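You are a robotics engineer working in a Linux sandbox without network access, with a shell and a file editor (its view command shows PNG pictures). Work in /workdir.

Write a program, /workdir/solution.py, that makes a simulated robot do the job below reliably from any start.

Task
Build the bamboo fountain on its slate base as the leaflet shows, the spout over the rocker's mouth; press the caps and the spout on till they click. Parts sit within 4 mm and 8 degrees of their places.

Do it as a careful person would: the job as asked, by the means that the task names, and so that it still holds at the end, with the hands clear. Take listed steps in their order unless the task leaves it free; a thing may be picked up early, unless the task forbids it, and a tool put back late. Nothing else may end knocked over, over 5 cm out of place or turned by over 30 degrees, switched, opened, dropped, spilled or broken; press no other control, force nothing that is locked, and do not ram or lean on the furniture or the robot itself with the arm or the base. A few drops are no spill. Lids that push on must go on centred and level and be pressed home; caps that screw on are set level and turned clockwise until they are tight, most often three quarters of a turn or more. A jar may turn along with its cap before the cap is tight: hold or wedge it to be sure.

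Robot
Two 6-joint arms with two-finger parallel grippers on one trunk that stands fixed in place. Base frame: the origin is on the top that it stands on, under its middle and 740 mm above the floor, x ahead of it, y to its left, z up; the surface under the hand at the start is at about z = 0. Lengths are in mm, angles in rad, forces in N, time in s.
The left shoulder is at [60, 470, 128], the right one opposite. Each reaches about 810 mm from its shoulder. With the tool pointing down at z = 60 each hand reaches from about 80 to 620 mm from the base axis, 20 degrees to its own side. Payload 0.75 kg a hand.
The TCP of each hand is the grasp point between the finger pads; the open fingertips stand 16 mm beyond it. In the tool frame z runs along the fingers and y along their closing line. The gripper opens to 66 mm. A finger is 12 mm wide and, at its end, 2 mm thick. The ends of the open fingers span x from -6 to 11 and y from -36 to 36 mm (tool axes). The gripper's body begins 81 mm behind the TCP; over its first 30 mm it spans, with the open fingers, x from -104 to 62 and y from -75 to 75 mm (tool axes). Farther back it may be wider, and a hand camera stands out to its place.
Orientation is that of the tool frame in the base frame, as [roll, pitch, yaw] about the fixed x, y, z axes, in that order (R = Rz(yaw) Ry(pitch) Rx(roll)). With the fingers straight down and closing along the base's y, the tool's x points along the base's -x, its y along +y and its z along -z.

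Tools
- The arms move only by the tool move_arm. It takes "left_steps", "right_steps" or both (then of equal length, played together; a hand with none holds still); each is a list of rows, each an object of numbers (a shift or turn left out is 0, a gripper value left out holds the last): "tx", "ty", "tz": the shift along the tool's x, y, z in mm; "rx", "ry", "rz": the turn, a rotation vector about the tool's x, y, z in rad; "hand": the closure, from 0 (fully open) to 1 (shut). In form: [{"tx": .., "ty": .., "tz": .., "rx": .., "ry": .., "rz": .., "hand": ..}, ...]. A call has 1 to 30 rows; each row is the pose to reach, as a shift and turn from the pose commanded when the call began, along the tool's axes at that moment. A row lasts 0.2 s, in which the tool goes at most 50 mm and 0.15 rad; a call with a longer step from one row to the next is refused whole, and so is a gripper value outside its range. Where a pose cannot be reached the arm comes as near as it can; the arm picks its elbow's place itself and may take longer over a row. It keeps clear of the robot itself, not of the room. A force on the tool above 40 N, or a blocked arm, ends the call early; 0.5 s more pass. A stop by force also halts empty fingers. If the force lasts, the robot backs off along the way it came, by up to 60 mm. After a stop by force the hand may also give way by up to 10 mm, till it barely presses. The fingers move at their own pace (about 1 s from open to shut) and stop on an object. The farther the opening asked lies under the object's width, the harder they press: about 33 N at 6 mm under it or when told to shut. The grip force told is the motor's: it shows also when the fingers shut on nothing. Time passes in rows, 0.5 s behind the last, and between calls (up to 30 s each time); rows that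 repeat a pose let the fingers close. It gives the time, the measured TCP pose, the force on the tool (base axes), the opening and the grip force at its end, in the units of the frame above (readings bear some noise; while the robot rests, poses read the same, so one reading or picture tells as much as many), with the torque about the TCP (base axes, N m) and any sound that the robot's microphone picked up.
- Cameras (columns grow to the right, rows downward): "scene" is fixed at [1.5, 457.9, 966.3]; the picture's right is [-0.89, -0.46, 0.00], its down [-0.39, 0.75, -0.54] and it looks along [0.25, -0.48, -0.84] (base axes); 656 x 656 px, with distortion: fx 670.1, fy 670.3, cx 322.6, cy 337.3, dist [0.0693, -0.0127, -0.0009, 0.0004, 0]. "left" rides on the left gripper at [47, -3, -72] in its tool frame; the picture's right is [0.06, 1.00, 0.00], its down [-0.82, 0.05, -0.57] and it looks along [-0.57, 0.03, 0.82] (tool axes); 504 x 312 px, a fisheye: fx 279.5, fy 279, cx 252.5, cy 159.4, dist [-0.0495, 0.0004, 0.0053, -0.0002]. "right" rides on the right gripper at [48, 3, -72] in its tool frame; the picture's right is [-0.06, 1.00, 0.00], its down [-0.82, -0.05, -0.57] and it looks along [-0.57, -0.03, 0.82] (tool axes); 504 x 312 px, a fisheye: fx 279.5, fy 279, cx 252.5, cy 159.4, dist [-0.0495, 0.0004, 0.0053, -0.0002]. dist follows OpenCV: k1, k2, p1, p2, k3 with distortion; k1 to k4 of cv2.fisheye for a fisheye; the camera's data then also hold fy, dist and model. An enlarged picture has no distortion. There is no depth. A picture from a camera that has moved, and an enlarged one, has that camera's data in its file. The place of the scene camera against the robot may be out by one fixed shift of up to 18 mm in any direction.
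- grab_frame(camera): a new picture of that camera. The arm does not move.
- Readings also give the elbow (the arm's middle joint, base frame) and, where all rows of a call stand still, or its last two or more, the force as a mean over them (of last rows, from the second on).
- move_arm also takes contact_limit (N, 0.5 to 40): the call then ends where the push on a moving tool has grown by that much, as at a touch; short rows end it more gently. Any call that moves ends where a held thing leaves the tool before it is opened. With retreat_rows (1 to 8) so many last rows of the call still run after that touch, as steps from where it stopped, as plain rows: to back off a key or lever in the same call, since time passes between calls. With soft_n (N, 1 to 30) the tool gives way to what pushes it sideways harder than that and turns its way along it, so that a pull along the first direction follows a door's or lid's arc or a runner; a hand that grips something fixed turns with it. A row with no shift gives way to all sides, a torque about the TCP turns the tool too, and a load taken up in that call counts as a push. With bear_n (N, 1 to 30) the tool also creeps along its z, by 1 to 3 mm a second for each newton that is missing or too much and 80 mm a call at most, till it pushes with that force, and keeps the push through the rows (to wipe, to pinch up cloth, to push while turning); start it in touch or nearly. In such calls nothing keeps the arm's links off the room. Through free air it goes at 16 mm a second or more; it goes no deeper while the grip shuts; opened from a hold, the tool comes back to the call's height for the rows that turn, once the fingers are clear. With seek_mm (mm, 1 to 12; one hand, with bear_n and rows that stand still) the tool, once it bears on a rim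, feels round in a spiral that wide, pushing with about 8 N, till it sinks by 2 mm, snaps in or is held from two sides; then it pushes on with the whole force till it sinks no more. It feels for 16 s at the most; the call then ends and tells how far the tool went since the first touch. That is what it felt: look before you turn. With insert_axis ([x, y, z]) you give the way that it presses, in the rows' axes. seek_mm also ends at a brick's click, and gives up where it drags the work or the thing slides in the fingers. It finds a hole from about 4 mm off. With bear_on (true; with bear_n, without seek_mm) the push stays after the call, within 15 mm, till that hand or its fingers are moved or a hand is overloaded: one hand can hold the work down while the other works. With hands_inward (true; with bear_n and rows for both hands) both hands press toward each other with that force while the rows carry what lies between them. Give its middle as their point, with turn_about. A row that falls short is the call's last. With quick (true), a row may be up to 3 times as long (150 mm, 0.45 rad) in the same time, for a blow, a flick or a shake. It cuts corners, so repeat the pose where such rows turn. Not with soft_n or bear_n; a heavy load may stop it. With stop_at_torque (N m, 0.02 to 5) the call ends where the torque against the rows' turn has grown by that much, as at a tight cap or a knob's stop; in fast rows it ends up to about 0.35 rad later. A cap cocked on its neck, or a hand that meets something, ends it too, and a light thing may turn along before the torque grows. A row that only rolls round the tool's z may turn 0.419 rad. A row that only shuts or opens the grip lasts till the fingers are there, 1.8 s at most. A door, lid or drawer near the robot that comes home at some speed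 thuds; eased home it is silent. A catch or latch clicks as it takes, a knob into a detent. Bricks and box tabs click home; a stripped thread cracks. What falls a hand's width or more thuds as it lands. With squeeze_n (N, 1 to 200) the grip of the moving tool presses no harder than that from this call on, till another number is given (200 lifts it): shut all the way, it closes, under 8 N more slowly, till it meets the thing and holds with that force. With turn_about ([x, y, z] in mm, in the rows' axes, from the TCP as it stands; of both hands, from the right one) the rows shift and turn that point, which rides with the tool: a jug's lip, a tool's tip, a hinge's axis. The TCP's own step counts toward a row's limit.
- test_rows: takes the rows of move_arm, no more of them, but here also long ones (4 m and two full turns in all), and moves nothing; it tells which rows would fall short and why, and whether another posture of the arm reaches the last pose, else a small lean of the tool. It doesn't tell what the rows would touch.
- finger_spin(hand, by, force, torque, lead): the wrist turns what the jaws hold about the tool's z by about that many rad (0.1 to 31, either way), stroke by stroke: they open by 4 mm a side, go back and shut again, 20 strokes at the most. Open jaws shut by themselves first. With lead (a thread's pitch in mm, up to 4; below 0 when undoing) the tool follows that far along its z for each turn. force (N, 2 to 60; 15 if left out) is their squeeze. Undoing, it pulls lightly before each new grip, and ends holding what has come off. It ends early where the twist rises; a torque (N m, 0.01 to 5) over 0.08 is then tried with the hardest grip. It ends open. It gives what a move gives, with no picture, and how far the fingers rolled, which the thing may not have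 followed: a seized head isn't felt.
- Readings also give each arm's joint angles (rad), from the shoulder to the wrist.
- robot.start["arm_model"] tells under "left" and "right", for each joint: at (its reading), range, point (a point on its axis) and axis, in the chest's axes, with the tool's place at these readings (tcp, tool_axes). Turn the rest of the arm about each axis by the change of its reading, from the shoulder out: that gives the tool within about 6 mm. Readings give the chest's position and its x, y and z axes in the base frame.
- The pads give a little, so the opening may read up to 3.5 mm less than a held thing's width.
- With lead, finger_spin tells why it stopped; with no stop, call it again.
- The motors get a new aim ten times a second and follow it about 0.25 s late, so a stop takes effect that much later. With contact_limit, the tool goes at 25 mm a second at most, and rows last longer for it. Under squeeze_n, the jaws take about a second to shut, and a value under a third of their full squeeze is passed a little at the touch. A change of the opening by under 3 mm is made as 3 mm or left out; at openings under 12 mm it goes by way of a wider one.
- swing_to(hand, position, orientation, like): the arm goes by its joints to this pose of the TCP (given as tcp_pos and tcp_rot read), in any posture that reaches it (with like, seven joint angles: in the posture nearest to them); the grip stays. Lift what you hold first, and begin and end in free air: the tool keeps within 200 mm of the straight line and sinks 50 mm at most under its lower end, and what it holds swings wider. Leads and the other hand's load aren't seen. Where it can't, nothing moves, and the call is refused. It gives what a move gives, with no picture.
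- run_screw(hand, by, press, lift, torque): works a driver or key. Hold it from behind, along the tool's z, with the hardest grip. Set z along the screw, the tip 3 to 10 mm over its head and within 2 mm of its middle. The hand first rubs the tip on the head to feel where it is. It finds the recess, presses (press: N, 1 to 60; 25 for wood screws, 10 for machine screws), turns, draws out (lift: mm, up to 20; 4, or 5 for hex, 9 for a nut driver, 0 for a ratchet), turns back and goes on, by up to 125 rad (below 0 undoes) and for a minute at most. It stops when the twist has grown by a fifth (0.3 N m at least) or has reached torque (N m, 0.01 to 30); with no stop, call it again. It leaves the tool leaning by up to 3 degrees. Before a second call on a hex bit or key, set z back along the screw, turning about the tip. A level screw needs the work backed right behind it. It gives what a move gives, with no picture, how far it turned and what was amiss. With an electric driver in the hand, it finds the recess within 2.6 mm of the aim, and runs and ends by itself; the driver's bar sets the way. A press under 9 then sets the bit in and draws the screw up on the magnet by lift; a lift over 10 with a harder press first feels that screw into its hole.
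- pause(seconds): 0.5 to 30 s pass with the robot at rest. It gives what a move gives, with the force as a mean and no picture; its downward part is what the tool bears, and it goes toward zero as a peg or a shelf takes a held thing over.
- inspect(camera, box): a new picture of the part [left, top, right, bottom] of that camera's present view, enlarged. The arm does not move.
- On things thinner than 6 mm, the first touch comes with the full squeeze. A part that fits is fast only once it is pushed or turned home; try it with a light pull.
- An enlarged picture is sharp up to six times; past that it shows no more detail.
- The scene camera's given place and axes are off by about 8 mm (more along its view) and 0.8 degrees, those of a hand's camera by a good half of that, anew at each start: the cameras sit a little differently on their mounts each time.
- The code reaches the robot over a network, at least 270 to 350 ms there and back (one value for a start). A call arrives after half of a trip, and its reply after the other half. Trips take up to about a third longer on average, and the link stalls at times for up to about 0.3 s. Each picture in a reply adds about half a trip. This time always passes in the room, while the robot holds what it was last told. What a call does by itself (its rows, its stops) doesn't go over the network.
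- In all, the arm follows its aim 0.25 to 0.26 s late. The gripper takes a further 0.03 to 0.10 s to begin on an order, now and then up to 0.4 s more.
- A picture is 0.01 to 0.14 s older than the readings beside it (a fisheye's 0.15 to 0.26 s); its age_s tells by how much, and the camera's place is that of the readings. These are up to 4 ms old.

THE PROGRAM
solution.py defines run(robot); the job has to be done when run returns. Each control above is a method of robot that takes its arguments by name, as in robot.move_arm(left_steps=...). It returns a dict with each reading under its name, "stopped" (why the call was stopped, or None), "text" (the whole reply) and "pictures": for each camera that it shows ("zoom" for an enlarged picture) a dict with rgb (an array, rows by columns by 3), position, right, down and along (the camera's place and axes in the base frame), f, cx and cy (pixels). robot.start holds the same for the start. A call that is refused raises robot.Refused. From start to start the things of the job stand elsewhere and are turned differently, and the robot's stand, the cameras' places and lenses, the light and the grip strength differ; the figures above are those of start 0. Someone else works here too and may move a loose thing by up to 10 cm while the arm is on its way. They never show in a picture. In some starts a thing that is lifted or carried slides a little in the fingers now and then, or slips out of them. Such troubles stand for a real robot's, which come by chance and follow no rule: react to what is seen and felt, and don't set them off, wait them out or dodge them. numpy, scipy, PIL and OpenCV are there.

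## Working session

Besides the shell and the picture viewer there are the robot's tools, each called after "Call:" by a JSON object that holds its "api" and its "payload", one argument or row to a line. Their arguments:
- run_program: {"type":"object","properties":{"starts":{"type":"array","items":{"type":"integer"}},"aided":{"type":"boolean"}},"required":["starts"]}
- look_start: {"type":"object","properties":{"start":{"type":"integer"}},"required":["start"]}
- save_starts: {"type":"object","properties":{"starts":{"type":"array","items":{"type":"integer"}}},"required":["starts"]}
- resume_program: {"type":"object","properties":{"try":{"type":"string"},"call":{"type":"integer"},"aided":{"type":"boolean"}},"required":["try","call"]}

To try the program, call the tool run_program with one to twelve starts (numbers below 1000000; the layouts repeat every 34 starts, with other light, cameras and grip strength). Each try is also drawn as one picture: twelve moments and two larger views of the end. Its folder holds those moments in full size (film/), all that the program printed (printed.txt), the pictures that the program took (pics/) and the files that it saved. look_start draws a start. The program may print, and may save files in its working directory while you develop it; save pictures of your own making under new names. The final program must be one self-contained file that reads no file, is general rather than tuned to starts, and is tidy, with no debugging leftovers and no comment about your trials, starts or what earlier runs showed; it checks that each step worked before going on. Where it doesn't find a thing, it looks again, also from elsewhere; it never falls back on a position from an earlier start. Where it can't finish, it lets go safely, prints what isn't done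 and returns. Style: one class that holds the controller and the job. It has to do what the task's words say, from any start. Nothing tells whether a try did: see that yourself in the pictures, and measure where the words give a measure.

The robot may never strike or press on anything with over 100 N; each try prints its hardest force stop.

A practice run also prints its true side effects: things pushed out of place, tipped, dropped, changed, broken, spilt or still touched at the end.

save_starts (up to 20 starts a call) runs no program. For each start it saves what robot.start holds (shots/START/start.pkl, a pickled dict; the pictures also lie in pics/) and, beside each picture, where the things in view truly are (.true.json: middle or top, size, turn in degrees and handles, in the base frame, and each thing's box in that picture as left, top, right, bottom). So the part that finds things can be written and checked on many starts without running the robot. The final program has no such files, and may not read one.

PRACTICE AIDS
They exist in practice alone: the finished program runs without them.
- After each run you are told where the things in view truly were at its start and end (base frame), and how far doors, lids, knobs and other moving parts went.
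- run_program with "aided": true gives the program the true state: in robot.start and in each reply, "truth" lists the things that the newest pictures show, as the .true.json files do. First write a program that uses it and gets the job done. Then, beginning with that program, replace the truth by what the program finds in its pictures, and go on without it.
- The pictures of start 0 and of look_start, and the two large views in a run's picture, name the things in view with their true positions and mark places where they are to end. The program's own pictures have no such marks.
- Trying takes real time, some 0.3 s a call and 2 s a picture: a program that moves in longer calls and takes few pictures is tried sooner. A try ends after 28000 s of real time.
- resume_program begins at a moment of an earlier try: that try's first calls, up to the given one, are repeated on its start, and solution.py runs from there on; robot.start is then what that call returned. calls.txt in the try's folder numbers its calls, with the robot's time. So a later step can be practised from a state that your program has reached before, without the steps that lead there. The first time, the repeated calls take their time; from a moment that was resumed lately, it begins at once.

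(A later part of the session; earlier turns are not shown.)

```bash
cd /workdir && cat src/e_arm.py
```

```text
# ---------------------------------------------------------------- the controller and the job

Setback = RuntimeError
ROW_KEYS = ("tx", "ty", "tz", "rx", "ry", "rz")
CRUISE_HEIGHT = 185


class FountainBuilder:
    """Finds the parts, plans grips for them and builds the fountain, checking each step with the cameras."""

    def __init__(self, robot):
        self.robot = robot
        self.random = np.random.default_rng(1)
        self.lenses = robot.start["pictures"]
        self.clicked = False
        self.arms = [self.new_arm(side) for side in ("left", "right")]
        self.note(robot.start)
        for arm in self.arms:
            arm.command = arm.q.copy()
            arm.lens = inv(arm.read) @ camera_pose(self.lenses[arm.side])
        self.scene_fix = np.eye(4)
        self.balance = {}
        self.table_ends = np.array([-530.0, 530.0])
        self.floor = 165
        self.base = None
        self.things = []

    def new_arm(self, side):
        model = self.robot.start["arm_model"][side]
        way = np.sign(model["axis"][0][2])
        return Bag(side=side, shoulder=np.add(model["point"][1], self.robot.start["chest position"]),
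                   signs=np.array([way, 1, 1, way, 1, way]), errors=np.zeros(len(ARM_ERRORS)), spread=spread_of(ARM_ERRORS),
                   sights=[], trim=np.eye(4), lead=np.array([-STICTION, STICTION]), heading=np.zeros(6), held=None, grip=None)

    def other(self, arm):
        return self.arms[arm is self.arms[0]]

    # ------------------------------------------------------------ where the robot is

    def note(self, reply):
        for arm in self.arms:
            roll, pitch, yaw = reply[arm.side + "_tcp_rot"]
            arm.read = pose(reply[arm.side + "_tcp_pos"], rot(yaw * Z) @ rot(pitch * Y) @ rot(roll * X))
            arm.q = np.delete(reply[arm.side + "_joint angles"], 2) * arm.signs
            arm.opening = reply[arm.side + "_opening"]
        self.clicked |= any(word in reply["text"].partition("heard")[2] for word in ("snap", "click"))
        self.reply = reply  #dev
        return reply

    def tool(self, arm, q=None):
        """The tool's true pose, as far as it is known."""
        return arm.trim @ true_tool(arm.shoulder, arm.q if q is None else q, arm.errors)

    def rough_postures(self, arm, tools):
        """Joint readings for many true tool poses, leaving the joints' flex aside."""
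        return backward(np.zeros(3), inv(stand(arm.shoulder, arm.errors)) @ tools) - arm.errors[:6]

    def posture(self, arm, tool):
        """Joint readings at which the tool truly has this pose, or None."""
        q = bent = backward(np.zeros(3), inv(arm.trim @ stand(arm.shoulder, arm.errors)) @ tool)
        if np.isnan(bent).any():
            return None
        for _ in range(3):
            q = bent - bending(q, arm.errors)
        return q if within_limits(q, 0.04) else None

    def links(self, arm, q):
        frames, foot = chain(np.zeros(3), q + bending(q, arm.errors)), arm.trim @ stand(arm.shoulder, arm.errors)
        return foot @ frames.upper, foot @ frames.lower, foot @ frames.tool

    def arm_bodies(self, arm, q=None, opening=None):
        upper, lower, tool = self.links(arm, arm.q if q is None else q)
        fingers = [(form, tool @ T, margin) for T in finger_poses(arm.opening if opening is None else opening)
                   for form, margin in ((FINGERTIP, 1.5), (FINGER_ROOT, 3))]
        return [(UPPER_LINK, upper, 8), (LOWER_LINK, lower, 8), (WRIST, tool, 6), (PALM, tool, 5)] + fingers

    def fixtures(self):
        feet = [apply(stand(arm.shoulder, arm.errors), np.zeros(3)) * [1, 1, 0] for arm in self.arms]
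        return [(PLINTH, pose(foot), 3) for foot in feet] + [(MAST, pose(np.mean(feet, 0) - 60 * X), 8)]

    def standing(self, *without):
        """The things that rest somewhere, as obstacles."""
        left_out = [id(thing) for thing in without] + [id(arm.held) for arm in self.arms]
        return [(thing.kind.form, thing.T, 12 if thing.kind is LEAFLET else 0) for thing in self.things if id(thing) not in left_out]

    def obstacles(self, *without):
        """All that the arms must not touch; what lies beyond the table's ends counts as a wall."""
        walls = [(SLAB_OF_ROOM, pose(y * Y, rot(np.sign(y) * np.pi / 2 * X)), 0) for y in self.table_ends]
        return self.standing(*without) + self.fixtures() + walls + [(SLAB_OF_ROOM, pose(self.floor * Z), 0)]

    def gap(self, arm, q, opening, obstacles, limit=12, laden=False):
        """Free room round an arm in a posture, up to a limit."""
        upper, lower, tool = self.links(arm, q)
        points, margins = hand_points(opening)
        outlying = apply(tool, points[(np.hypot(points[:, 0], points[:, 1]) > 62) | (points[:, 2] > 10)])
        own = clearance(outlying, 0, [(UPPER_LINK, upper, 15), (LOWER_LINK, lower, 3)], 5)
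        points = [apply(tool, points), apply(upper, UPPER_BEADS[:, :3]), apply(lower, LOWER_BEADS[:, :3]), apply(tool, [-165 * Z])]
        margins = [margins, UPPER_BEADS[:, 3], LOWER_BEADS[:, 3], 45]
        if laden and arm.held:
            points.append(apply(tool @ arm.grip, arm.held.kind.skin))
            margins.append(np.ones(len(points[-1])))
        return own if own < 0 else clearance(np.vstack(points), np.hstack(margins), obstacles, limit)

    # ------------------------------------------------------------ moving

    def play(self, arm, commands, opening=None):
        """Sends commanded postures as rows."""
        commands = list(subdivided([arm.command, *commands], 43)[1:]) + [commands[-1]]
        hand = {} if opening is None else {"hand": float(np.clip(1 - opening / SPAN, 0, 1))}
        for first in range(0, len(commands), 30):
            batch, undo = commands[first:first + 30], inv(forward(arm.shoulder, arm.command))
            rows = [dict(zip(ROW_KEYS, map(float, untwist(undo @ forward(arm.shoulder, q)))), **hand) for q in batch]
            was = np.r_[arm.command, arm.q]  #dev
            reply = self.note(self.robot.move_arm(**{arm.side + "_steps": rows}))
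            self.dev_move(arm, was, batch)  #dev
            arm.command = arm.q.copy() if reply["stopped"] else batch[-1]
            self.dev_reply(arm)  #dev
            if reply["stopped"]:
                raise Setback(f"the {arm.side} arm stopped: {reply['stopped']}")

    def command_for(self, arm, q, heading):
        """The command under which the soft joints come to rest at q, each from the way that it is heading."""
        return q - SAG * weight_torques(q) + arm.lead.mean(0) + heading * (arm.lead[1] - arm.lead[0]) / 2

    def follow(self, arm, path, pace=34, opening=None, free=True):
        """Moves along a path of postures; in free air it also learns how far the joints trail."""
        start = before = arm.q
        commands = []
        for q in paced([start, *path], pace):
            moving = np.abs(q - before) > 3e-4
            arm.heading = np.where(moving, np.sign(q - before), arm.heading if commands else 0)
            before = np.where(moving, q, before)
            commands.append(self.command_for(arm, q, arm.heading))
        self.play(arm, commands, opening)
        if free:
            miss = (path[-1] - arm.q) * (arm.heading != 0)
            arm.lead += miss * (0.35 + 0.15 * np.outer([-1, 1], arm.heading) * (np.abs(miss) < 0.012))

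    def line(self, arm, start, end, step=15):
        """Postures along a straight line between two tool poses, as far as the arm reaches."""
        change = untwist(inv(start) @ end)
        count = int(max(np.linalg.norm(change[:3]), 200 * np.linalg.norm(change[3:])) / step) + 1
        postures = (self.posture(arm, start @ twist(change * k / count)) for k in range(1, count + 1))
        path = list(itertools.takewhile(lambda q: q is not None, postures))
        return path, len(path) == count

    def slide(self, arm, tool, pace=20, opening=None, free=True):
        path, whole = self.line(arm, self.tool(arm), tool)
        if not whole:
            raise Setback(f"the {arm.side} arm cannot reach")
        self.follow(arm, path, pace, opening, free)

    def settle(self, arm, tool, point=PAD, tolerance=0.5):
        """Brings a point of the tool frame to its place; the light wrist joints make up the last bit."""
        goal = self.posture(arm, tool)
        if goal is None:
            raise Setback(f"the {arm.side} arm cannot reach")
        for _ in range(7):
            now = self.tool(arm)
            miss = apply(tool, point) - apply(now, point)
            self.dev_miss.append(np.round(miss, 1).tolist())  #dev
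            if np.linalg.norm(miss * [1, 1, 0.35]) < tolerance and np.linalg.norm(rotvec(inv(now) @ tool)) < 0.015:
                break
            step = goal - arm.q
            still = (np.abs(step) < 0.0025) & (np.arange(6) < 3)
            frames = chain(np.zeros(3), arm.q + arm.errors[:6])
            rates = np.hstack([np.cross(frames.axes, apply(frames.tool, point) - frames.pivots) * [1, 1, 0.3], 50 * frames.axes]).T
            step[3:] += np.linalg.lstsq(rates[:, 3:], rates @ (step * still), rcond=None)[0]
            self.follow(arm, [arm.q + step * ~still])

    def climb(self, arm, q, opening, obstacles):
        """Postures straight up from q till hand and load are above all that stands on the table."""
        tool = self.tool(arm, q)
        lowest = apply(tool, hand_points(opening)[0])[:, 2].min()
        if arm.held:
            lowest = min(lowest, apply(tool @ arm.grip, arm.held.kind.skin)[:, 2].min())
        if lowest > CRUISE_HEIGHT - 5:
            return [q]
        least = min(self.gap(arm, q, opening, obstacles, laden=True), 4) - 1
        path = self.line(arm, tool, raised(tool, CRUISE_HEIGHT - lowest), 25)[0]
        return [q, *itertools.takewhile(lambda p: self.gap(arm, p, opening, obstacles, laden=True) > least, path)]

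    def route(self, arm, goal, opening):
        """A free path of postures to a goal: up, across and down."""
        obstacles = self.obstacles() + [(form, T, 25) for form, T, _ in self.arm_bodies(self.other(arm))]
        up, down = (self.climb(arm, q, opening, obstacles) for q in (arm.q, goal))
        ends = [self.gap(arm, q, opening, obstacles, laden=True) for q in (up[-1], down[-1])]

        def free(path, least):
            postures = subdivided(path, 18)
            return all(self.gap(arm, q, opening, obstacles, laden=True) > least for q in self.random.permutation(postures))

        if stride(arm.q, goal) < 70 and free([arm.q, goal], 6):
            return [goal]
        for attempt in range(400):
            count = min(attempt, 1 + attempt % 2)
            scatter = min(0.1 + attempt / 150, 0.7)
            vias = np.linspace(up[-1], down[-1], count + 2)[1:-1] + scatter * self.random.normal([0, -0.7, 0, 0, 0, 0], 1, (count, 6))
            vias = np.clip(vias, JOINT_LOW + 0.05, JOINT_HIGH - 0.05)
            if free([up[-1], *vias, down[-1]], min(*ends, 12 if attempt < 200 else 5) - 2):
                return up[1:] + list(vias) + down[::-1]
        raise Setback(f"no free way for the {arm.side} arm")

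    def travel(self, arm, goal, opening=None):
        if goal is None:
            raise Setback(f"the {arm.side} arm cannot reach")
        self.follow(arm, self.route(arm, goal, max(arm.opening, opening or 0)), opening=opening)

    def wake(self):
        """Lifts both hands, and makes their commanded poses known exactly."""
        for arm in self.arms:
            tool = raised(arm.read, max(280 - arm.read[2, 3], 1))
            self.play(arm, [backward(arm.shoulder, tool)])
            self.note(self.robot.swing_to(hand=arm.side, position=tool[:3, 3].tolist(),
                                          orientation=self.robot.start[arm.side + "_tcp_rot"]))
            arm.command = backward(arm.shoulder, tool)
```

```bash
cd /workdir && cat src/f_look.py
```

```text
    # ------------------------------------------------------------ looking

    def camera(self, arm, q=None):
        """True pose of a hand's camera, or with no arm of the scene camera."""
        if arm is None:
            return self.scene_fix @ camera_pose(self.lenses["scene"])
        return true_camera(self.tool(arm, q), arm.lens, arm.errors)

    def native_pixels(self, arm, points, q=None):
        """Pixels of points in a camera's plain picture, and which of them lie inside it."""
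        lens = self.lenses[arm.side if arm else "scene"]
        local = apply(inv(self.camera(arm, q)), points)
        off = np.hypot(local[:, 0], local[:, 1]) + 1e-9
        angle = np.arctan2(off, local[:, 2])
        radius = angle if arm else np.tan(np.minimum(angle, 0.95))
        pixels = lens["f"] * local[:, :2] * (radius * (1 + lens["dist"][0] * radius ** 2) / off)[:, None] + [lens["cx"], lens["cy"]]
        return pixels, ((pixels > 0) & (pixels < np.array(lens["rgb"].shape[1::-1]) - 1)).all(1)

    def robot_bodies(self):
        return self.fixtures() + [body for arm in self.arms for body in self.arm_bodies(arm)]

    def look(self, arm, points, border=15):
        """An enlarged view of some points and a border round them, or None if the camera faces away."""
        name = arm.side if arm else "scene"
        pixels, inside = self.native_pixels(arm, np.vstack([np.add(points, border * way) for way in (X, -X, Y, -Y, Z, -Z)]))
        if not inside.any():
            return None
        size = np.array(self.lenses[name]["rgb"].shape[1::-1])
        low, high = np.clip(pixels.min(0), 0, size), np.clip(pixels.max(0), 0, size)
        side = int(np.clip((high - low).max(), size[0] / 6, size[1]))
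        corner = np.clip((low + high - side) / 2, 0, size - side).astype(int)
        picture = self.robot.inspect(camera=name, box=np.append(corner, corner + side).tolist())["pictures"]["zoom"]
        lens = inv(arm.read) @ camera_pose(picture) if arm else camera_pose(picture)
        camera = true_camera(self.tool(arm), lens, arm.errors) if arm else self.scene_fix @ lens
        view = make_view(picture, camera, self.balance[name], self.robot_bodies())
        view.arm, view.lens, view.q = arm, lens, arm and arm.q
        return view

    def table_spots(self, step=40, ends=None):
        low, high = self.table_ends if ends is None else ends
        return block(np.arange(0, 761, step), np.arange(low + 10, high, step), [0])

    def learn_table(self):
        """Learns the table's colour in each camera, as the white balance, and how far the table runs."""
        spots = self.table_spots(10, (-900, 900))
        for arm in (None, *self.arms):
            name = arm.side if arm else "scene"
            pixels, inside = self.native_pixels(arm, spots)
            colours = lookup(tints(self.lenses[name]["rgb"]), pixels[inside][None])[0]
            green = colours[(colours[:, 0] + colours[:, 1] < -0.15) & (colours[:, 0] < 0) & (colours[:, 2] > 4)]
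            self.balance[name] = np.median(green, 0)
            if arm is None:
                table = spots[inside][np.linalg.norm((colours - self.balance[name]) * [1, 1, 0.08], axis=1) < 0.05]
                lanes, counts = np.unique(table[:, 1], return_counts=True)
                self.table_ends = np.array([min(lanes[counts > 8].min(), -530), max(lanes[counts > 8].max(), 530)])

    def viewpoints(self, arm, target, distances, elevations, count):
        """Postures, free of obstacles, from which a hand's camera faces a point."""
        azimuth, elevation = self.random.uniform(-np.pi, np.pi, 4000), self.random.uniform(*elevations, 4000)
        sight = -np.stack([np.cos(azimuth) * np.cos(elevation), np.sin(azimuth) * np.cos(elevation), np.sin(elevation)], 1)
        across = np.cross(sight, self.random.normal(size=sight.shape))
        across /= np.linalg.norm(across, axis=1, keepdims=True)
        tools = np.tile(np.eye(4), (len(sight), 1, 1))
        tools[:, :3, :3] = np.stack([np.cross(across, sight), across, sight], 2) @ rot(GAZE * Y)
        tools[:, :3, 3] = target - sight * self.random.uniform(*distances, (len(sight), 1)) - tools[:, :3, :3] @ CAMERA_SEAT
        postures = self.rough_postures(arm, tools)
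        obstacles, room = self.obstacles(), 12 if len(arm.sights) > 2 else 30
        easy = postures[(awkwardness(postures) < 0.6) & (tools[:, 2, 3] > CRUISE_HEIGHT)]
        return list(itertools.islice((q for q in easy if self.gap(arm, q, SPAN, obstacles, room) >= room), count))

    def watch(self, arm, points, busy=()):
        """Parks a hand where its camera sees some points, away from the other arm's coming postures
        and out of the scene camera's sight of them."""
        worker, target = self.other(arm), np.mean(points, 0)
        keep_off = [body for q in busy for body in self.arm_bodies(worker, q)]
        screens = self.standing() + (self.arm_bodies(worker, busy[-1]) if len(busy) else [])
        scene_eye = self.camera(None)[:3, 3]

        def cost(q):
            eye = self.camera(arm, q)[:3, 3]
            return (4 * hidden(points, scene_eye, self.arm_bodies(arm, q)).mean() + 3 * hidden(points, eye, screens).mean()
                    + 3 * (1 - self.native_pixels(arm, points, q)[1].mean()) + 3 * hidden(points, eye, self.arm_bodies(arm, q)).mean()
                    + abs(unit((eye - target)[:2]) @ unit((scene_eye - target)[:2])) + np.linalg.norm(eye - target) / 400
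                    + max(0, 330 - eye[1] * np.sign(arm.shoulder[1])) / 80 + (90 - self.gap(arm, q, SPAN, keep_off, 90)) / 6)

        far = np.linalg.norm(target - arm.shoulder)
        arm.trim = np.eye(4)
        choices = sorted(self.viewpoints(arm, target, (280, max(far, 550)), (0.2, 1.0), 60), key=cost)
        self.go_to_any(arm, [q for q in choices[:6] if cost(q) < cost(arm.q) - 0.7])

    def go_to_any(self, arm, postures):
        """Moves an empty hand to the first of some postures to which a way is free."""
        for q in postures:
            if self.gap(arm, q, SPAN, self.arm_bodies(self.other(arm)), 40) >= 40:
                try:
                    path = self.route(arm, q, SPAN)
                except Setback:
                    continue
                self.follow(arm, path, opening=SPAN)
                return True
        return False

    # ------------------------------------------------------------ calibration

    def find_base(self):
        """Finds the slate base with the scene camera, and corrects that camera's pose by it."""
        middle = block(range(220, 441, 55), range(-250, 251, 50), [SLAB])
        most_shown = 0
        for _ in range(5):
            for arm in self.arms:
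                self.watch(arm, middle, [self.other(arm).q])
            view = self.look(None, middle, 120)
            guesses = [T for _, T in self.proposals([view], [BASE])[:2]]
            if guesses:
                close = self.look(None, apply(guesses[0], BASE.form.points), 45)
                results = [fit([(close, BASE.form, ())], lambda x, T=T: [(close.lens @ twist(x[:6]), T @ twist(x[6:]))],
                               spread_of([8, 8, 14], [0.014] * 3, [40, 40, 0.01, 1e-5, 1e-5, 0.2]), (30, 20, 12, 8, 4, 2, 2))
                           for T in guesses]
                best = max(results, key=lambda result: result.lines[0].match)
                (camera, T), line = best.poses[0], best.lines[0]
                self.dev_show("base", [close], best)  #dev
                shown = filled(close, camera, BASE.form, T, ())[0] * (line.match > 0.75)
                if shown > most_shown:
                    most_shown, self.base, self.scene_fix = shown, Bag(kind=BASE, T=T, built=True), camera @ inv(close.lens)
                    middle = apply(T, block(range(-140, 141, 40), range(-80, 81, 40), [SLAB]))
            if most_shown > 0.85:
                break
            for arm in self.arms:
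                self.go_to_any(arm, self.viewpoints(arm, arm.shoulder * [4, 1, 0], (300, 450), (1.0, 1.5), 5))
        if self.base is None:
            raise Setback("the slate base was not found")
        self.things.append(self.base)

    def sight_base(self, arm):
        """Measures a hand camera's pose against the base, and refits the arm's errors to all such sights."""
        form, T = BASE.form, self.base.T
        view = self.look(arm, apply(T, form.points), 25 if len(arm.sights) > 2 else 100)
        rates = derivative(lambda e: true_camera(true_tool(arm.shoulder, view.q, e), view.lens, e), arm.errors, ARM_ERRORS)
        spread = rates @ arm.spread @ rates.T + spread_of([2] * 3, [0.006] * 3)
        pairs = [(view, form, self.standing(self.base))]

        def poses(x):
            return [(view.camera @ twist(x), T)]

        for attempt in range(12):
            start = self.random.multivariate_normal(np.zeros(6), spread) * (attempt > 0)
            result = fit(pairs, poses, spread, (50, 35, 20, 12, 8, 4, 2)[3 * (len(arm.sights) > 3):], start)
            if result.lines[0].match > 0.7:
                break
        result = fit(pairs, poses, spread_of([100] * 3, [0.3] * 3), (3, 2, 2), result.x)
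        self.dev_show("sight", [view], result)  #dev
        if result.lines[0].match > 0.7 and result.lines[0].shown > 0.4:
            weight = np.linalg.inv(result.spread + spread_of([0.4] * 3, [0.0012] * 3))
            arm.sights.append(Bag(q=view.q, lens=view.lens, camera=result.poses[0][0], weight=weight))
            self.refit_errors(arm)

    def refit_errors(self, arm):
        for _ in range(3):
            information = np.diag(ARM_ERRORS ** -2.0)
            pull = -information @ arm.errors
            for sight in arm.sights:
                def camera(errors):
                    return true_camera(true_tool(arm.shoulder, sight.q, errors), sight.lens, errors)

                rates, miss = derivative(camera, arm.errors, ARM_ERRORS), untwist(inv(camera(arm.errors)) @ sight.camera)
                sight.misfit = miss @ sight.weight @ miss
                weight = sight.weight / np.sqrt(1 + sight.misfit / 25)
                information += rates.T @ weight @ rates
                pull += rates.T @ weight @ miss
            arm.spread = np.linalg.inv(information)
            arm.errors = arm.errors + arm.spread @ pull

    def calibrate(self, arm):
        """Learns an arm's errors by looking at the base from the postures that tell the most."""
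        target = apply(self.base.T, SLAB * Z)
        choices = []
        for q in self.viewpoints(arm, target, (230, 520), (0.5, 1.55), 90):
            rates = derivative(lambda e: true_camera(true_tool(arm.shoulder, q, e), arm.lens, e), arm.errors, ARM_ERRORS)
            far = np.linalg.norm(self.camera(arm, q)[:3, 3] - target) / 300
            choices.append((q, rates / np.repeat([0.6 * far ** 2, 0.002 * far], 3)[:, None]))
        for _ in range(30):
            if len(arm.sights) >= 11 or not choices:
                break
            choices.sort(key=lambda choice: np.linalg.slogdet(np.eye(6) + choice[1] @ arm.spread @ choice[1].T)[1])
            if self.go_to_any(arm, [choices.pop()[0]]):
                self.sight_base(arm)
        self.dev("calibrated", arm.side, [round(s.misfit) for s in arm.sights], arm.errors)  #dev
        if len(arm.sights) < 5:
            raise Setback(f"the {arm.side} hand's camera does not find the base")
        self.watch(arm, apply(self.base.T, oblong(240, 120, 40)))
```

```bash
cd /workdir && cat src/g_find.py src/h_plan.py
```

```text
    # ------------------------------------------------------------ finding things

    def level_at(self, kind, spot, rest):
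        """Height of what a thing would rest on at a spot; an upright cane there stands in a hole."""
        for thing in self.things:
            if (thing.kind is BASE or thing.kind is HOLDER) and (np.abs(apply(inv(thing.T), spot)) < thing.kind.form.half)[:2].all():
                return CANE_FOOT if kind.name.endswith("cane") and rest[2, 2] > 0.9 else SLAB
        return 0.0

    def on_table(self, spot):
        return spot is not None and -60 < spot[0] < 820 and self.table_ends[0] - 120 < spot[1] < self.table_ends[1] + 120

    def proposals(self, views, kinds):
        """Likely (kind, pose) pairs for the unexplained patches of colour in some views, the largest first."""
        found, tried = [], []
        for view, colour in itertools.product(views, sorted({kind.form.colour for kind in kinds})):
            for blob in blobs(view, colour, self.standing()):
                spot = on_level(view, blob.middle, 20)
                if not self.on_table(spot):
                    continue
                area = blob.area * (apply(inv(view.camera), spot)[2] / view.f) ** 2
                if any(view.arm is arm and colour == other and np.linalg.norm(spot - place) < 3 for arm, other, place in tried):
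                    continue
                tried.append((view.arm, colour, spot))
                covers = [cover for kind in kinds if kind.form.colour == colour and 0.3 < area / kind.form.volume ** (2 / 3) < 14
                          for cover in self.covers(view, blob, kind)]
                covers.sort(key=lambda cover: -cover[0])
                found += [cover for cover in covers[:5] if cover[0] > 0.75 * covers[0][0]]
        return [cover[1:] for cover in sorted(found, key=lambda cover: -cover[0])]

    def covers(self, view, blob, kind):
        """The best-covering poses of a kind over a blob, for each way that it can lie."""
        for rest in kind.rests + kind.tumbles:
            upright = abs(rest[2, 2]) > 0.99
            count = 24 if kind is SPOUT else 1 if upright and not kind.turns else 12
            height = apply(rest, kind.form.centre)[2]
            level = self.level_at(kind, on_level(view, blob.middle, height + SLAB / 2), rest)
            spot = on_level(view, blob.middle, height + level) - height * Z
            area, share, T = max((best_cover(view, blob, kind.form, pose(spot) @ spin(k * np.pi / 12) @ rest) for k in range(count)),
                                 key=lambda cover: cover[0])
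            if share > 0.25:
                yield area, kind, T
                if count == 12 and not (upright and kind.turns == 2):
                    yield area, kind, nudged(T, [0, 0, 0, 0, 0, np.pi], apply(T, kind.form.centre))

    def cane_guesses(self, views, kinds):
        """Canes in those holes of the holder and the base over which the views show bamboo."""
        feet = [thing.T @ pose([*hole, CANE_FOOT]) for thing in self.things
                for hole in (CANE_HOLES if thing.kind is BASE else HOLDER_HOLES if thing.kind is HOLDER else ())]
        canes = [kind for kind in kinds if kind.name.endswith("cane")]
        for T in feet if canes else ():
            shown, fill = np.array([filled(view, view.camera, CANES[-1].form, T, self.standing()) for view in views]).T
            if shown @ fill > 0.3 * shown.sum():
                yield from ((kind, T) for kind in canes)

    def examine(self, kind, T, views, itself=None, reaches=(9, 5, 3, 2), loose=False):
        """Fits a resting thing to views, and judges how well they bear it out."""
        form, others = kind.form, self.standing(itself)
        middle = apply(T, form.centre)
        shares = [(filled(view, view.camera, form, T, others)[0], view) for view in views]
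        shares = [(share * min(view.f / np.linalg.norm(view.camera[:3, 3] - middle), 1.3), view) for share, view in shares if share > 0.25]
        views = []
        for _, view in sorted(shares, key=lambda pair: -pair[0]):
            if len(views) < 4 and all(angle_between(view.camera[:3, 3] - middle, other.camera[:3, 3] - middle) > 0.2 for other in views):
                views.append(view)
        if not views:
            return Bag(kind=kind, T=T, fill=0, match=0, shown=0, worth=0, sure=False)
        spread = spread_of([12, 12, 12, 0.3, 0.3, 0.3] if loose else [12, 12, 1, 0.02, 0.02, 0.25], [1.2] * 3 * len(views))
        axis = T[:3, :3] @ kind.axis
        if kind is POST:
            spread[3:6, 3:6] += 0.1 * np.outer(axis, axis)
        elif kind.name.endswith("cane") or kind is SPOUT or kind is ROCKER:
            spread[3:6, 3:6] += 0.01 * np.eye(3)

        def poses(x):
            moved = nudged(T, x[:6], middle)
            return [(pose(shift) @ view.camera, moved) for view, shift in zip(views, x[6:].reshape(-1, 3))]

        result = fit([(view, form, others) for view in views], poses, spread, reaches)
        shown, fill = np.array([filled(view, camera, form, moved, others)
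                                for view, (camera, moved) in zip(views, result.poses)]).T
        fill = shown @ fill / (shown.sum() + 1e-9)
        match = np.average([line.match for line in result.lines], weights=[line.seen + 1e-9 for line in result.lines])
        return Bag(kind=kind, T=result.poses[0][1], fill=fill, match=match, shown=shown.sum(), views=views, result=result,
                   worth=form.volume ** 0.5 * max(2 * fill - 1, 0.01) * match ** 2 * min(shown.sum(), 1.5) ** 0.3,
                   sure=fill > 0.6 and match > 0.65 and shown.sum() > 0.45)

    def recognise(self, kinds, views):
        """Adds those of the wanted kinds that the views show to the known things; gives the kinds still missing."""
        missing = list(kinds)
        for _ in range(4):
            guesses = []
            wanted = list({kind.name: kind for kind in missing}.values())
            for kind, T in [*self.cane_guesses(views, wanted), *self.proposals(views, wanted)]:
                if not any(kind is other and alike(kind, T, U, 7, 0.3) for other, U in guesses):
                    guesses.append((kind, T))
            findings = sorted((self.examine(kind, T, views) for kind, T in guesses), key=lambda finding: -finding.worth)
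            self.dev_findings(findings)  #dev
            count = len(missing)
            for finding in findings:
                kind = finding.kind
                if not finding.sure or not any(kind is other for other in missing):
                    continue
                if clearance(apply(finding.T, kind.form.filling), 0, [(form, T, 0) for form, T, _ in self.standing()], 1) < -4 \
                        and not self.in_hole(kind, finding.T):
                    continue
                if self.examine(kind, finding.T, views, reaches=(2,)).sure:
                    self.things.append(Bag(kind=kind, T=finding.T, built=False))
                    missing.pop([kind is other for other in missing].index(True))
                    self.dev_found(finding)  #dev
            if len(missing) in (0, count):
                break
        return missing

    def in_hole(self, kind, T):
        """Whether an upright thing overlaps nothing but the board that it is stuck in."""
        points = apply(T, kind.form.filling)
        points = points[points[:, 2] > SLAB]
        return T[2, 2] > 0.9 and len(points) > 50 and clearance(points, 0, self.standing(), 1) > -3

    def scene_views(self, spots):
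        """Enlarged views of the scene camera that cover some spots on the table."""
        low, high = spots.min(0), spots.max(0)
        counts = np.maximum(np.ceil((high - low)[:2] / 390), 1)
        size = (high - low)[:2] / counts
        tiles = [block(low[0] + size[0] * np.array([i, i + 0.5, i + 1]), low[1] + size[1] * np.array([j, j + 0.5, j + 1]), (0, 70))
                 for i in range(int(counts[0])) for j in range(int(counts[1]))]
        return [view for view in (self.look(None, tile, 25) for tile in tiles) if view]

    def hand_views(self, spots, most):
        """Views of the hand cameras from above that cover as many of some spots as they can."""
        views, unseen = [], np.ones(len(spots), bool)
        for arm in self.arms:
            own = spots[:, 1] * np.sign(arm.shoulder[1]) > -40
            moved = False
            for _ in range(most):
                wanted = spots[unseen & own] + (SLAB + 3) * Z
                if len(wanted) < 0.03 * len(spots) + 1:
                    break
                screens = self.standing() + self.fixtures()

                def gain(q):
                    camera = self.camera(arm, q)
                    local = apply(inv(camera), wanted)
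                    inside = (np.abs(local[:, :2]).max(1) < 0.62 * local[:, 2]) & (local[:, 2] < 520)
                    return (~hidden(wanted[inside], camera[:3, 3], screens + self.arm_bodies(arm, q, SPAN))).sum()

                arm.trim = np.eye(4)
                choices = sorted((q for target in self.random.choice(wanted, 8)
                                  for q in self.viewpoints(arm, target, (300, 430), (0.8, 1.55), 5)), key=gain)[::-1]
                if not choices or gain(choices[0]) < 0.015 * len(spots) or not self.go_to_any(arm, choices[:5]):
                    break
                views.append(self.look(arm, apply(self.camera(arm), oblong(300, 300, 200))))
                inner = Bag(**dict(vars(views[-1]), f=1.15 * views[-1].f))
                unseen &= ~visible(inner, views[-1].camera, spots + (SLAB + 3) * Z, screens)[1]
                moved = True
            if moved:
                self.watch(arm, apply(self.base.T, oblong(240, 120, 40)))
        return views

    def holder_views(self):
        """Views from both sides of the holder, whose canes may hide each other."""
        views = []
        for holder in [thing for thing in self.things if thing.kind is HOLDER]:
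            target = apply(holder.T, 50 * Z)
            arm = min(self.arms, key=lambda arm: np.linalg.norm(arm.shoulder - target))
            choices = self.viewpoints(arm, target, (260, 380), (0.6, 1.1), 40)
            choices.sort(key=lambda q: self.tool(arm, q)[:3, 3] @ holder.T[:3, 1])
            for side in (choices[:5], choices[:-6:-1]):
                if self.go_to_any(arm, side):
                    views.append(self.look(arm, target[None], 130))
        return [view for view in views if view]

    def search(self, kinds, near=None):
        """Looks for things, first round where they were last known to be, then all over the table."""
        spots = self.table_spots()
        areas = [spots] * 3 if near is None else [spots[np.linalg.norm((spots - near)[:, :2], axis=1) < 170]] * 2 + [spots] * 2
        views = []
        for area in areas:
            if kinds and len(area):
                views += self.hand_views(area, 6 if len(area) > 100 else 2) + self.scene_views(area)
                if kinds[0] is HOLDER and not self.recognise(kinds[:1], views):
                    kinds, views = kinds[1:], views + self.holder_views()
                self.dev_dump(kinds, views)  #dev
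                kinds = self.recognise(kinds, views)
        return kinds

    def survey(self):
        self.learn_table()
        self.wake()
        self.find_base()
        self.find_leaflet()
        for arm in self.arms:
            self.calibrate(arm)
        self.search([HOLDER, *CANES, RAIL, COLUMN, COLLAR, STONE, BOWL, POST, POST, ROCKER, CAP, CAP, SPOUT])
        self.floor = 0

    def find_leaflet(self):
        """Finds the leaflet's board, which stands behind the base, so that the arms keep clear of it."""
        view = self.look(None, block((450, 850), (-450, 0, 450), (0, 280)) + self.base.T[1, 3] * Y, 0)
        results = [fit([(view, LEAFLET.form, ())], lambda x, T=T: [(view.camera, T @ twist(x))],
                       spread_of([60, 60, 1, 0.003, 0.003, 0.2]), (60, 40, 25, 15, 8, 5))
                   for T in (pose(self.base.T[:3, 3] + [x, y, 0]) for x in (200, 270) for y in (-150, -75, 0, 75, 150))]
        best = max(results, key=lambda result: result.lines[0].match * result.lines[0].seen)
        self.dev_show("leaflet", [view], best)  #dev
        if best.lines[0].match > 0.25:
            self.things.append(Bag(kind=LEAFLET, T=best.poses[0][1], built=False))

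    # ------------------------------------------------------------ planning

    def reach_costs(self, arm, tools, lift):
        """Costs of gripping or letting go at many tool poses, by the arm's postures there and on the ways out."""
        costs = np.full(tools.shape[:-2], np.inf)
        usable = (tools[..., 2, 2] < 0.05) & (np.abs(tools[..., 2, 1]) < 0.45)
        tools = tools[usable]
        ways = (tools, backed(tools, STANDOFF), raised(tools, lift))
        costs[usable] = (sum(share * awkwardness(self.rough_postures(arm, way)) for share, way in zip((0.6, 0.2, 0.3), ways))
                         + 0.35 * np.arccos(np.clip(-tools[:, 2, 2], -1, 1)) ** 2 + 10 * tools[:, 2, 1] ** 2)
        return costs

    def room_at(self, arm, tool, width, lift, obstacles):
        """The cost of what is in the way of a grip at a tool pose, and the opening to come and go with."""
        ways = [tool, raised(tool, 7), backed(tool, 20), backed(tool, 45), backed(tool, STANDOFF), raised(tool, lift / 2), raised(tool, lift)]
        postures = [self.posture(arm, way) for way in ways]
        best = (np.inf, SPAN)
        for extra, cost in ((18, 0), (9, 0.7)) if all(q is not None for q in postures) else ():
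            opening = min(width + extra, SPAN)
            if best[0] > cost and self.gap(arm, postures[0], opening, obstacles, 1) > -0.3:
                least = min(self.gap(arm, q, span, obstacles, 6) for q, span in zip(postures[1:], [opening] * 3 + [SPAN, width, width]))
                if least > 0:
                    best = min(best, (cost + (6 - least) ** 2 / 14, opening))
        return best

    def stops(self, part, goal):
        """Places where a part can be put down to be gripped anew, each with the depth that it goes in."""
        kind, found = part.kind, []
        if kind.name.endswith("cane"):
            seats = [self.base.T @ pose([*hole, CANE_FOOT]) for hole in CANE_HOLES]
            found += [(T, SLAB - CANE_FOOT) for T in seats if not alike(kind, T, goal, 5, 1)
                      and clearance(apply(T, [30 * Z]), 0, self.standing(self.base), 12) >= 12]
        spots = self.table_spots(30)
        spots = spots[(spots[:, 0] > 90) & (spots[:, 1] > self.table_ends[0] + 130)]
        room, others = kind.form.radius + 30, self.standing(part) + self.fixtures()
        spots = [spot for spot in self.random.permutation(spots) if clearance((spot + 10 * Z)[None], 0, others, room) >= room]
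        spots.sort(key=lambda spot: np.linalg.norm(spot - goal[:3, 3]) + self.random.uniform(0, 200))
        lying = abs(part.T[2, 2]) < 0.3 and kind is POST
        for spot, rest in itertools.product(spots[:25], [resting(kind.form, part.T[:3, :3])] if lying else kind.rests):
            count = 1 if not kind.turns and rest[2, 2] > 0.99 else 8
            found += [(pose(spot) @ spin(2 * np.pi * k / count) @ rest, 0) for k in range(count)]
        return found

    def plan(self, part, goal, step):
        """The next carry of a part: to its goal if one grip does that well, else to a stop on the way."""
        kind, holds, obstacles = part.kind, grasps(part.kind, part.T), self.obstacles(part)
        hold_costs, hold_tools = np.array([hold.cost for hold in holds]), np.array([hold.tool for hold in holds])
        for arm in self.arms:
            arm.trim = np.eye(4)

        def place(T, entry):
            poses = variants(kind, T)
            tools = poses[None] @ hold_tools[:, None]
            costs = np.array([self.reach_costs(arm, tools, entry + 25) for arm in self.arms])
            costs += hold_costs[:, None] / 2 + self.random.uniform(0, 0.02 + 0.3 * step.setbacks, costs.shape)
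            return Bag(T=T, entry=entry, poses=poses, tools=tools, costs=costs, best=costs.min(2).ravel(), openings={})

        def checked(spot, choice):
            """Whether the cheapest way to use a hold at a place has been checked for room; if not, it is now."""
            hand, hold = divmod(choice, len(holds))
            key = (hand, hold, spot.costs[hand, hold].argmin())
            if key in spot.openings:
                return True
            cost, spot.openings[key] = self.room_at(self.arms[hand], spot.tools[key[1:]], holds[hold].width, spot.entry + 25, obstacles)
            spot.costs[key] += cost
            spot.best[choice] = spot.costs[hand, hold].min()
            return False

        def cheapest(a, b, bound=np.inf):
            while True:
                choice = (a.best + b.best).argmin()
                if a.best[choice] + b.best[choice] >= bound:
                    return np.inf, choice
                if checked(a, choice) and checked(b, choice):
                    return a.best[choice] + b.best[choice], choice

        source, target = place(part.T, 15), place(goal, step.entry)
        (best, choice), end = cheapest(source, target), target
        if best > 3:
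            stops = [place(T, entry) for T, entry in self.stops(part, goal)]
            for stop in sorted(stops, key=lambda stop: (source.best + stop.best).min() + (stop.best + target.best).min()):
                first, first_choice = cheapest(source, stop, best - 2.5)
                total = first + 2.5 + cheapest(target, stop, best - 2.5 - first)[0] if np.isfinite(first) else np.inf
                if total < best:
                    best, choice, end = total, first_choice, stop
            for stop in stops if np.isinf(best) else ():
                left_over = np.linalg.norm((stop.T - goal)[:2, 3] * [0.5, 1]) / 100 - 2 * stop.T[2, 2]
                first, first_choice = cheapest(source, stop, best - left_over)
                if np.isfinite(first):
                    best, choice, end = first + left_over, first_choice, stop
        if np.isinf(best):
            raise Setback(f"no hand can take the {kind.name} where it lies")
        hand, hold = divmod(choice, len(holds))
        take, put = ((hand, hold, spot.costs[hand, hold].argmin()) for spot in (source, end))
        self.dev("PLAN", kind.name, self.arms[hand].side, "final" if end is target else end.T[:3, 3], "cost", best, "pad", apply(holds[hold].tool, PAD), "z", source.tools[take[1:]][:3, 2], end.tools[put[1:]][:3, 2], source.openings[take], end.openings[put])  #dev
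        return Bag(arm=self.arms[hand], hold=holds[hold], start=source.poses[take[2]], take_opening=source.openings[take],
                   end=end.poses[put[2]], put_opening=end.openings[put], entry=end.entry, final=end is target)
```

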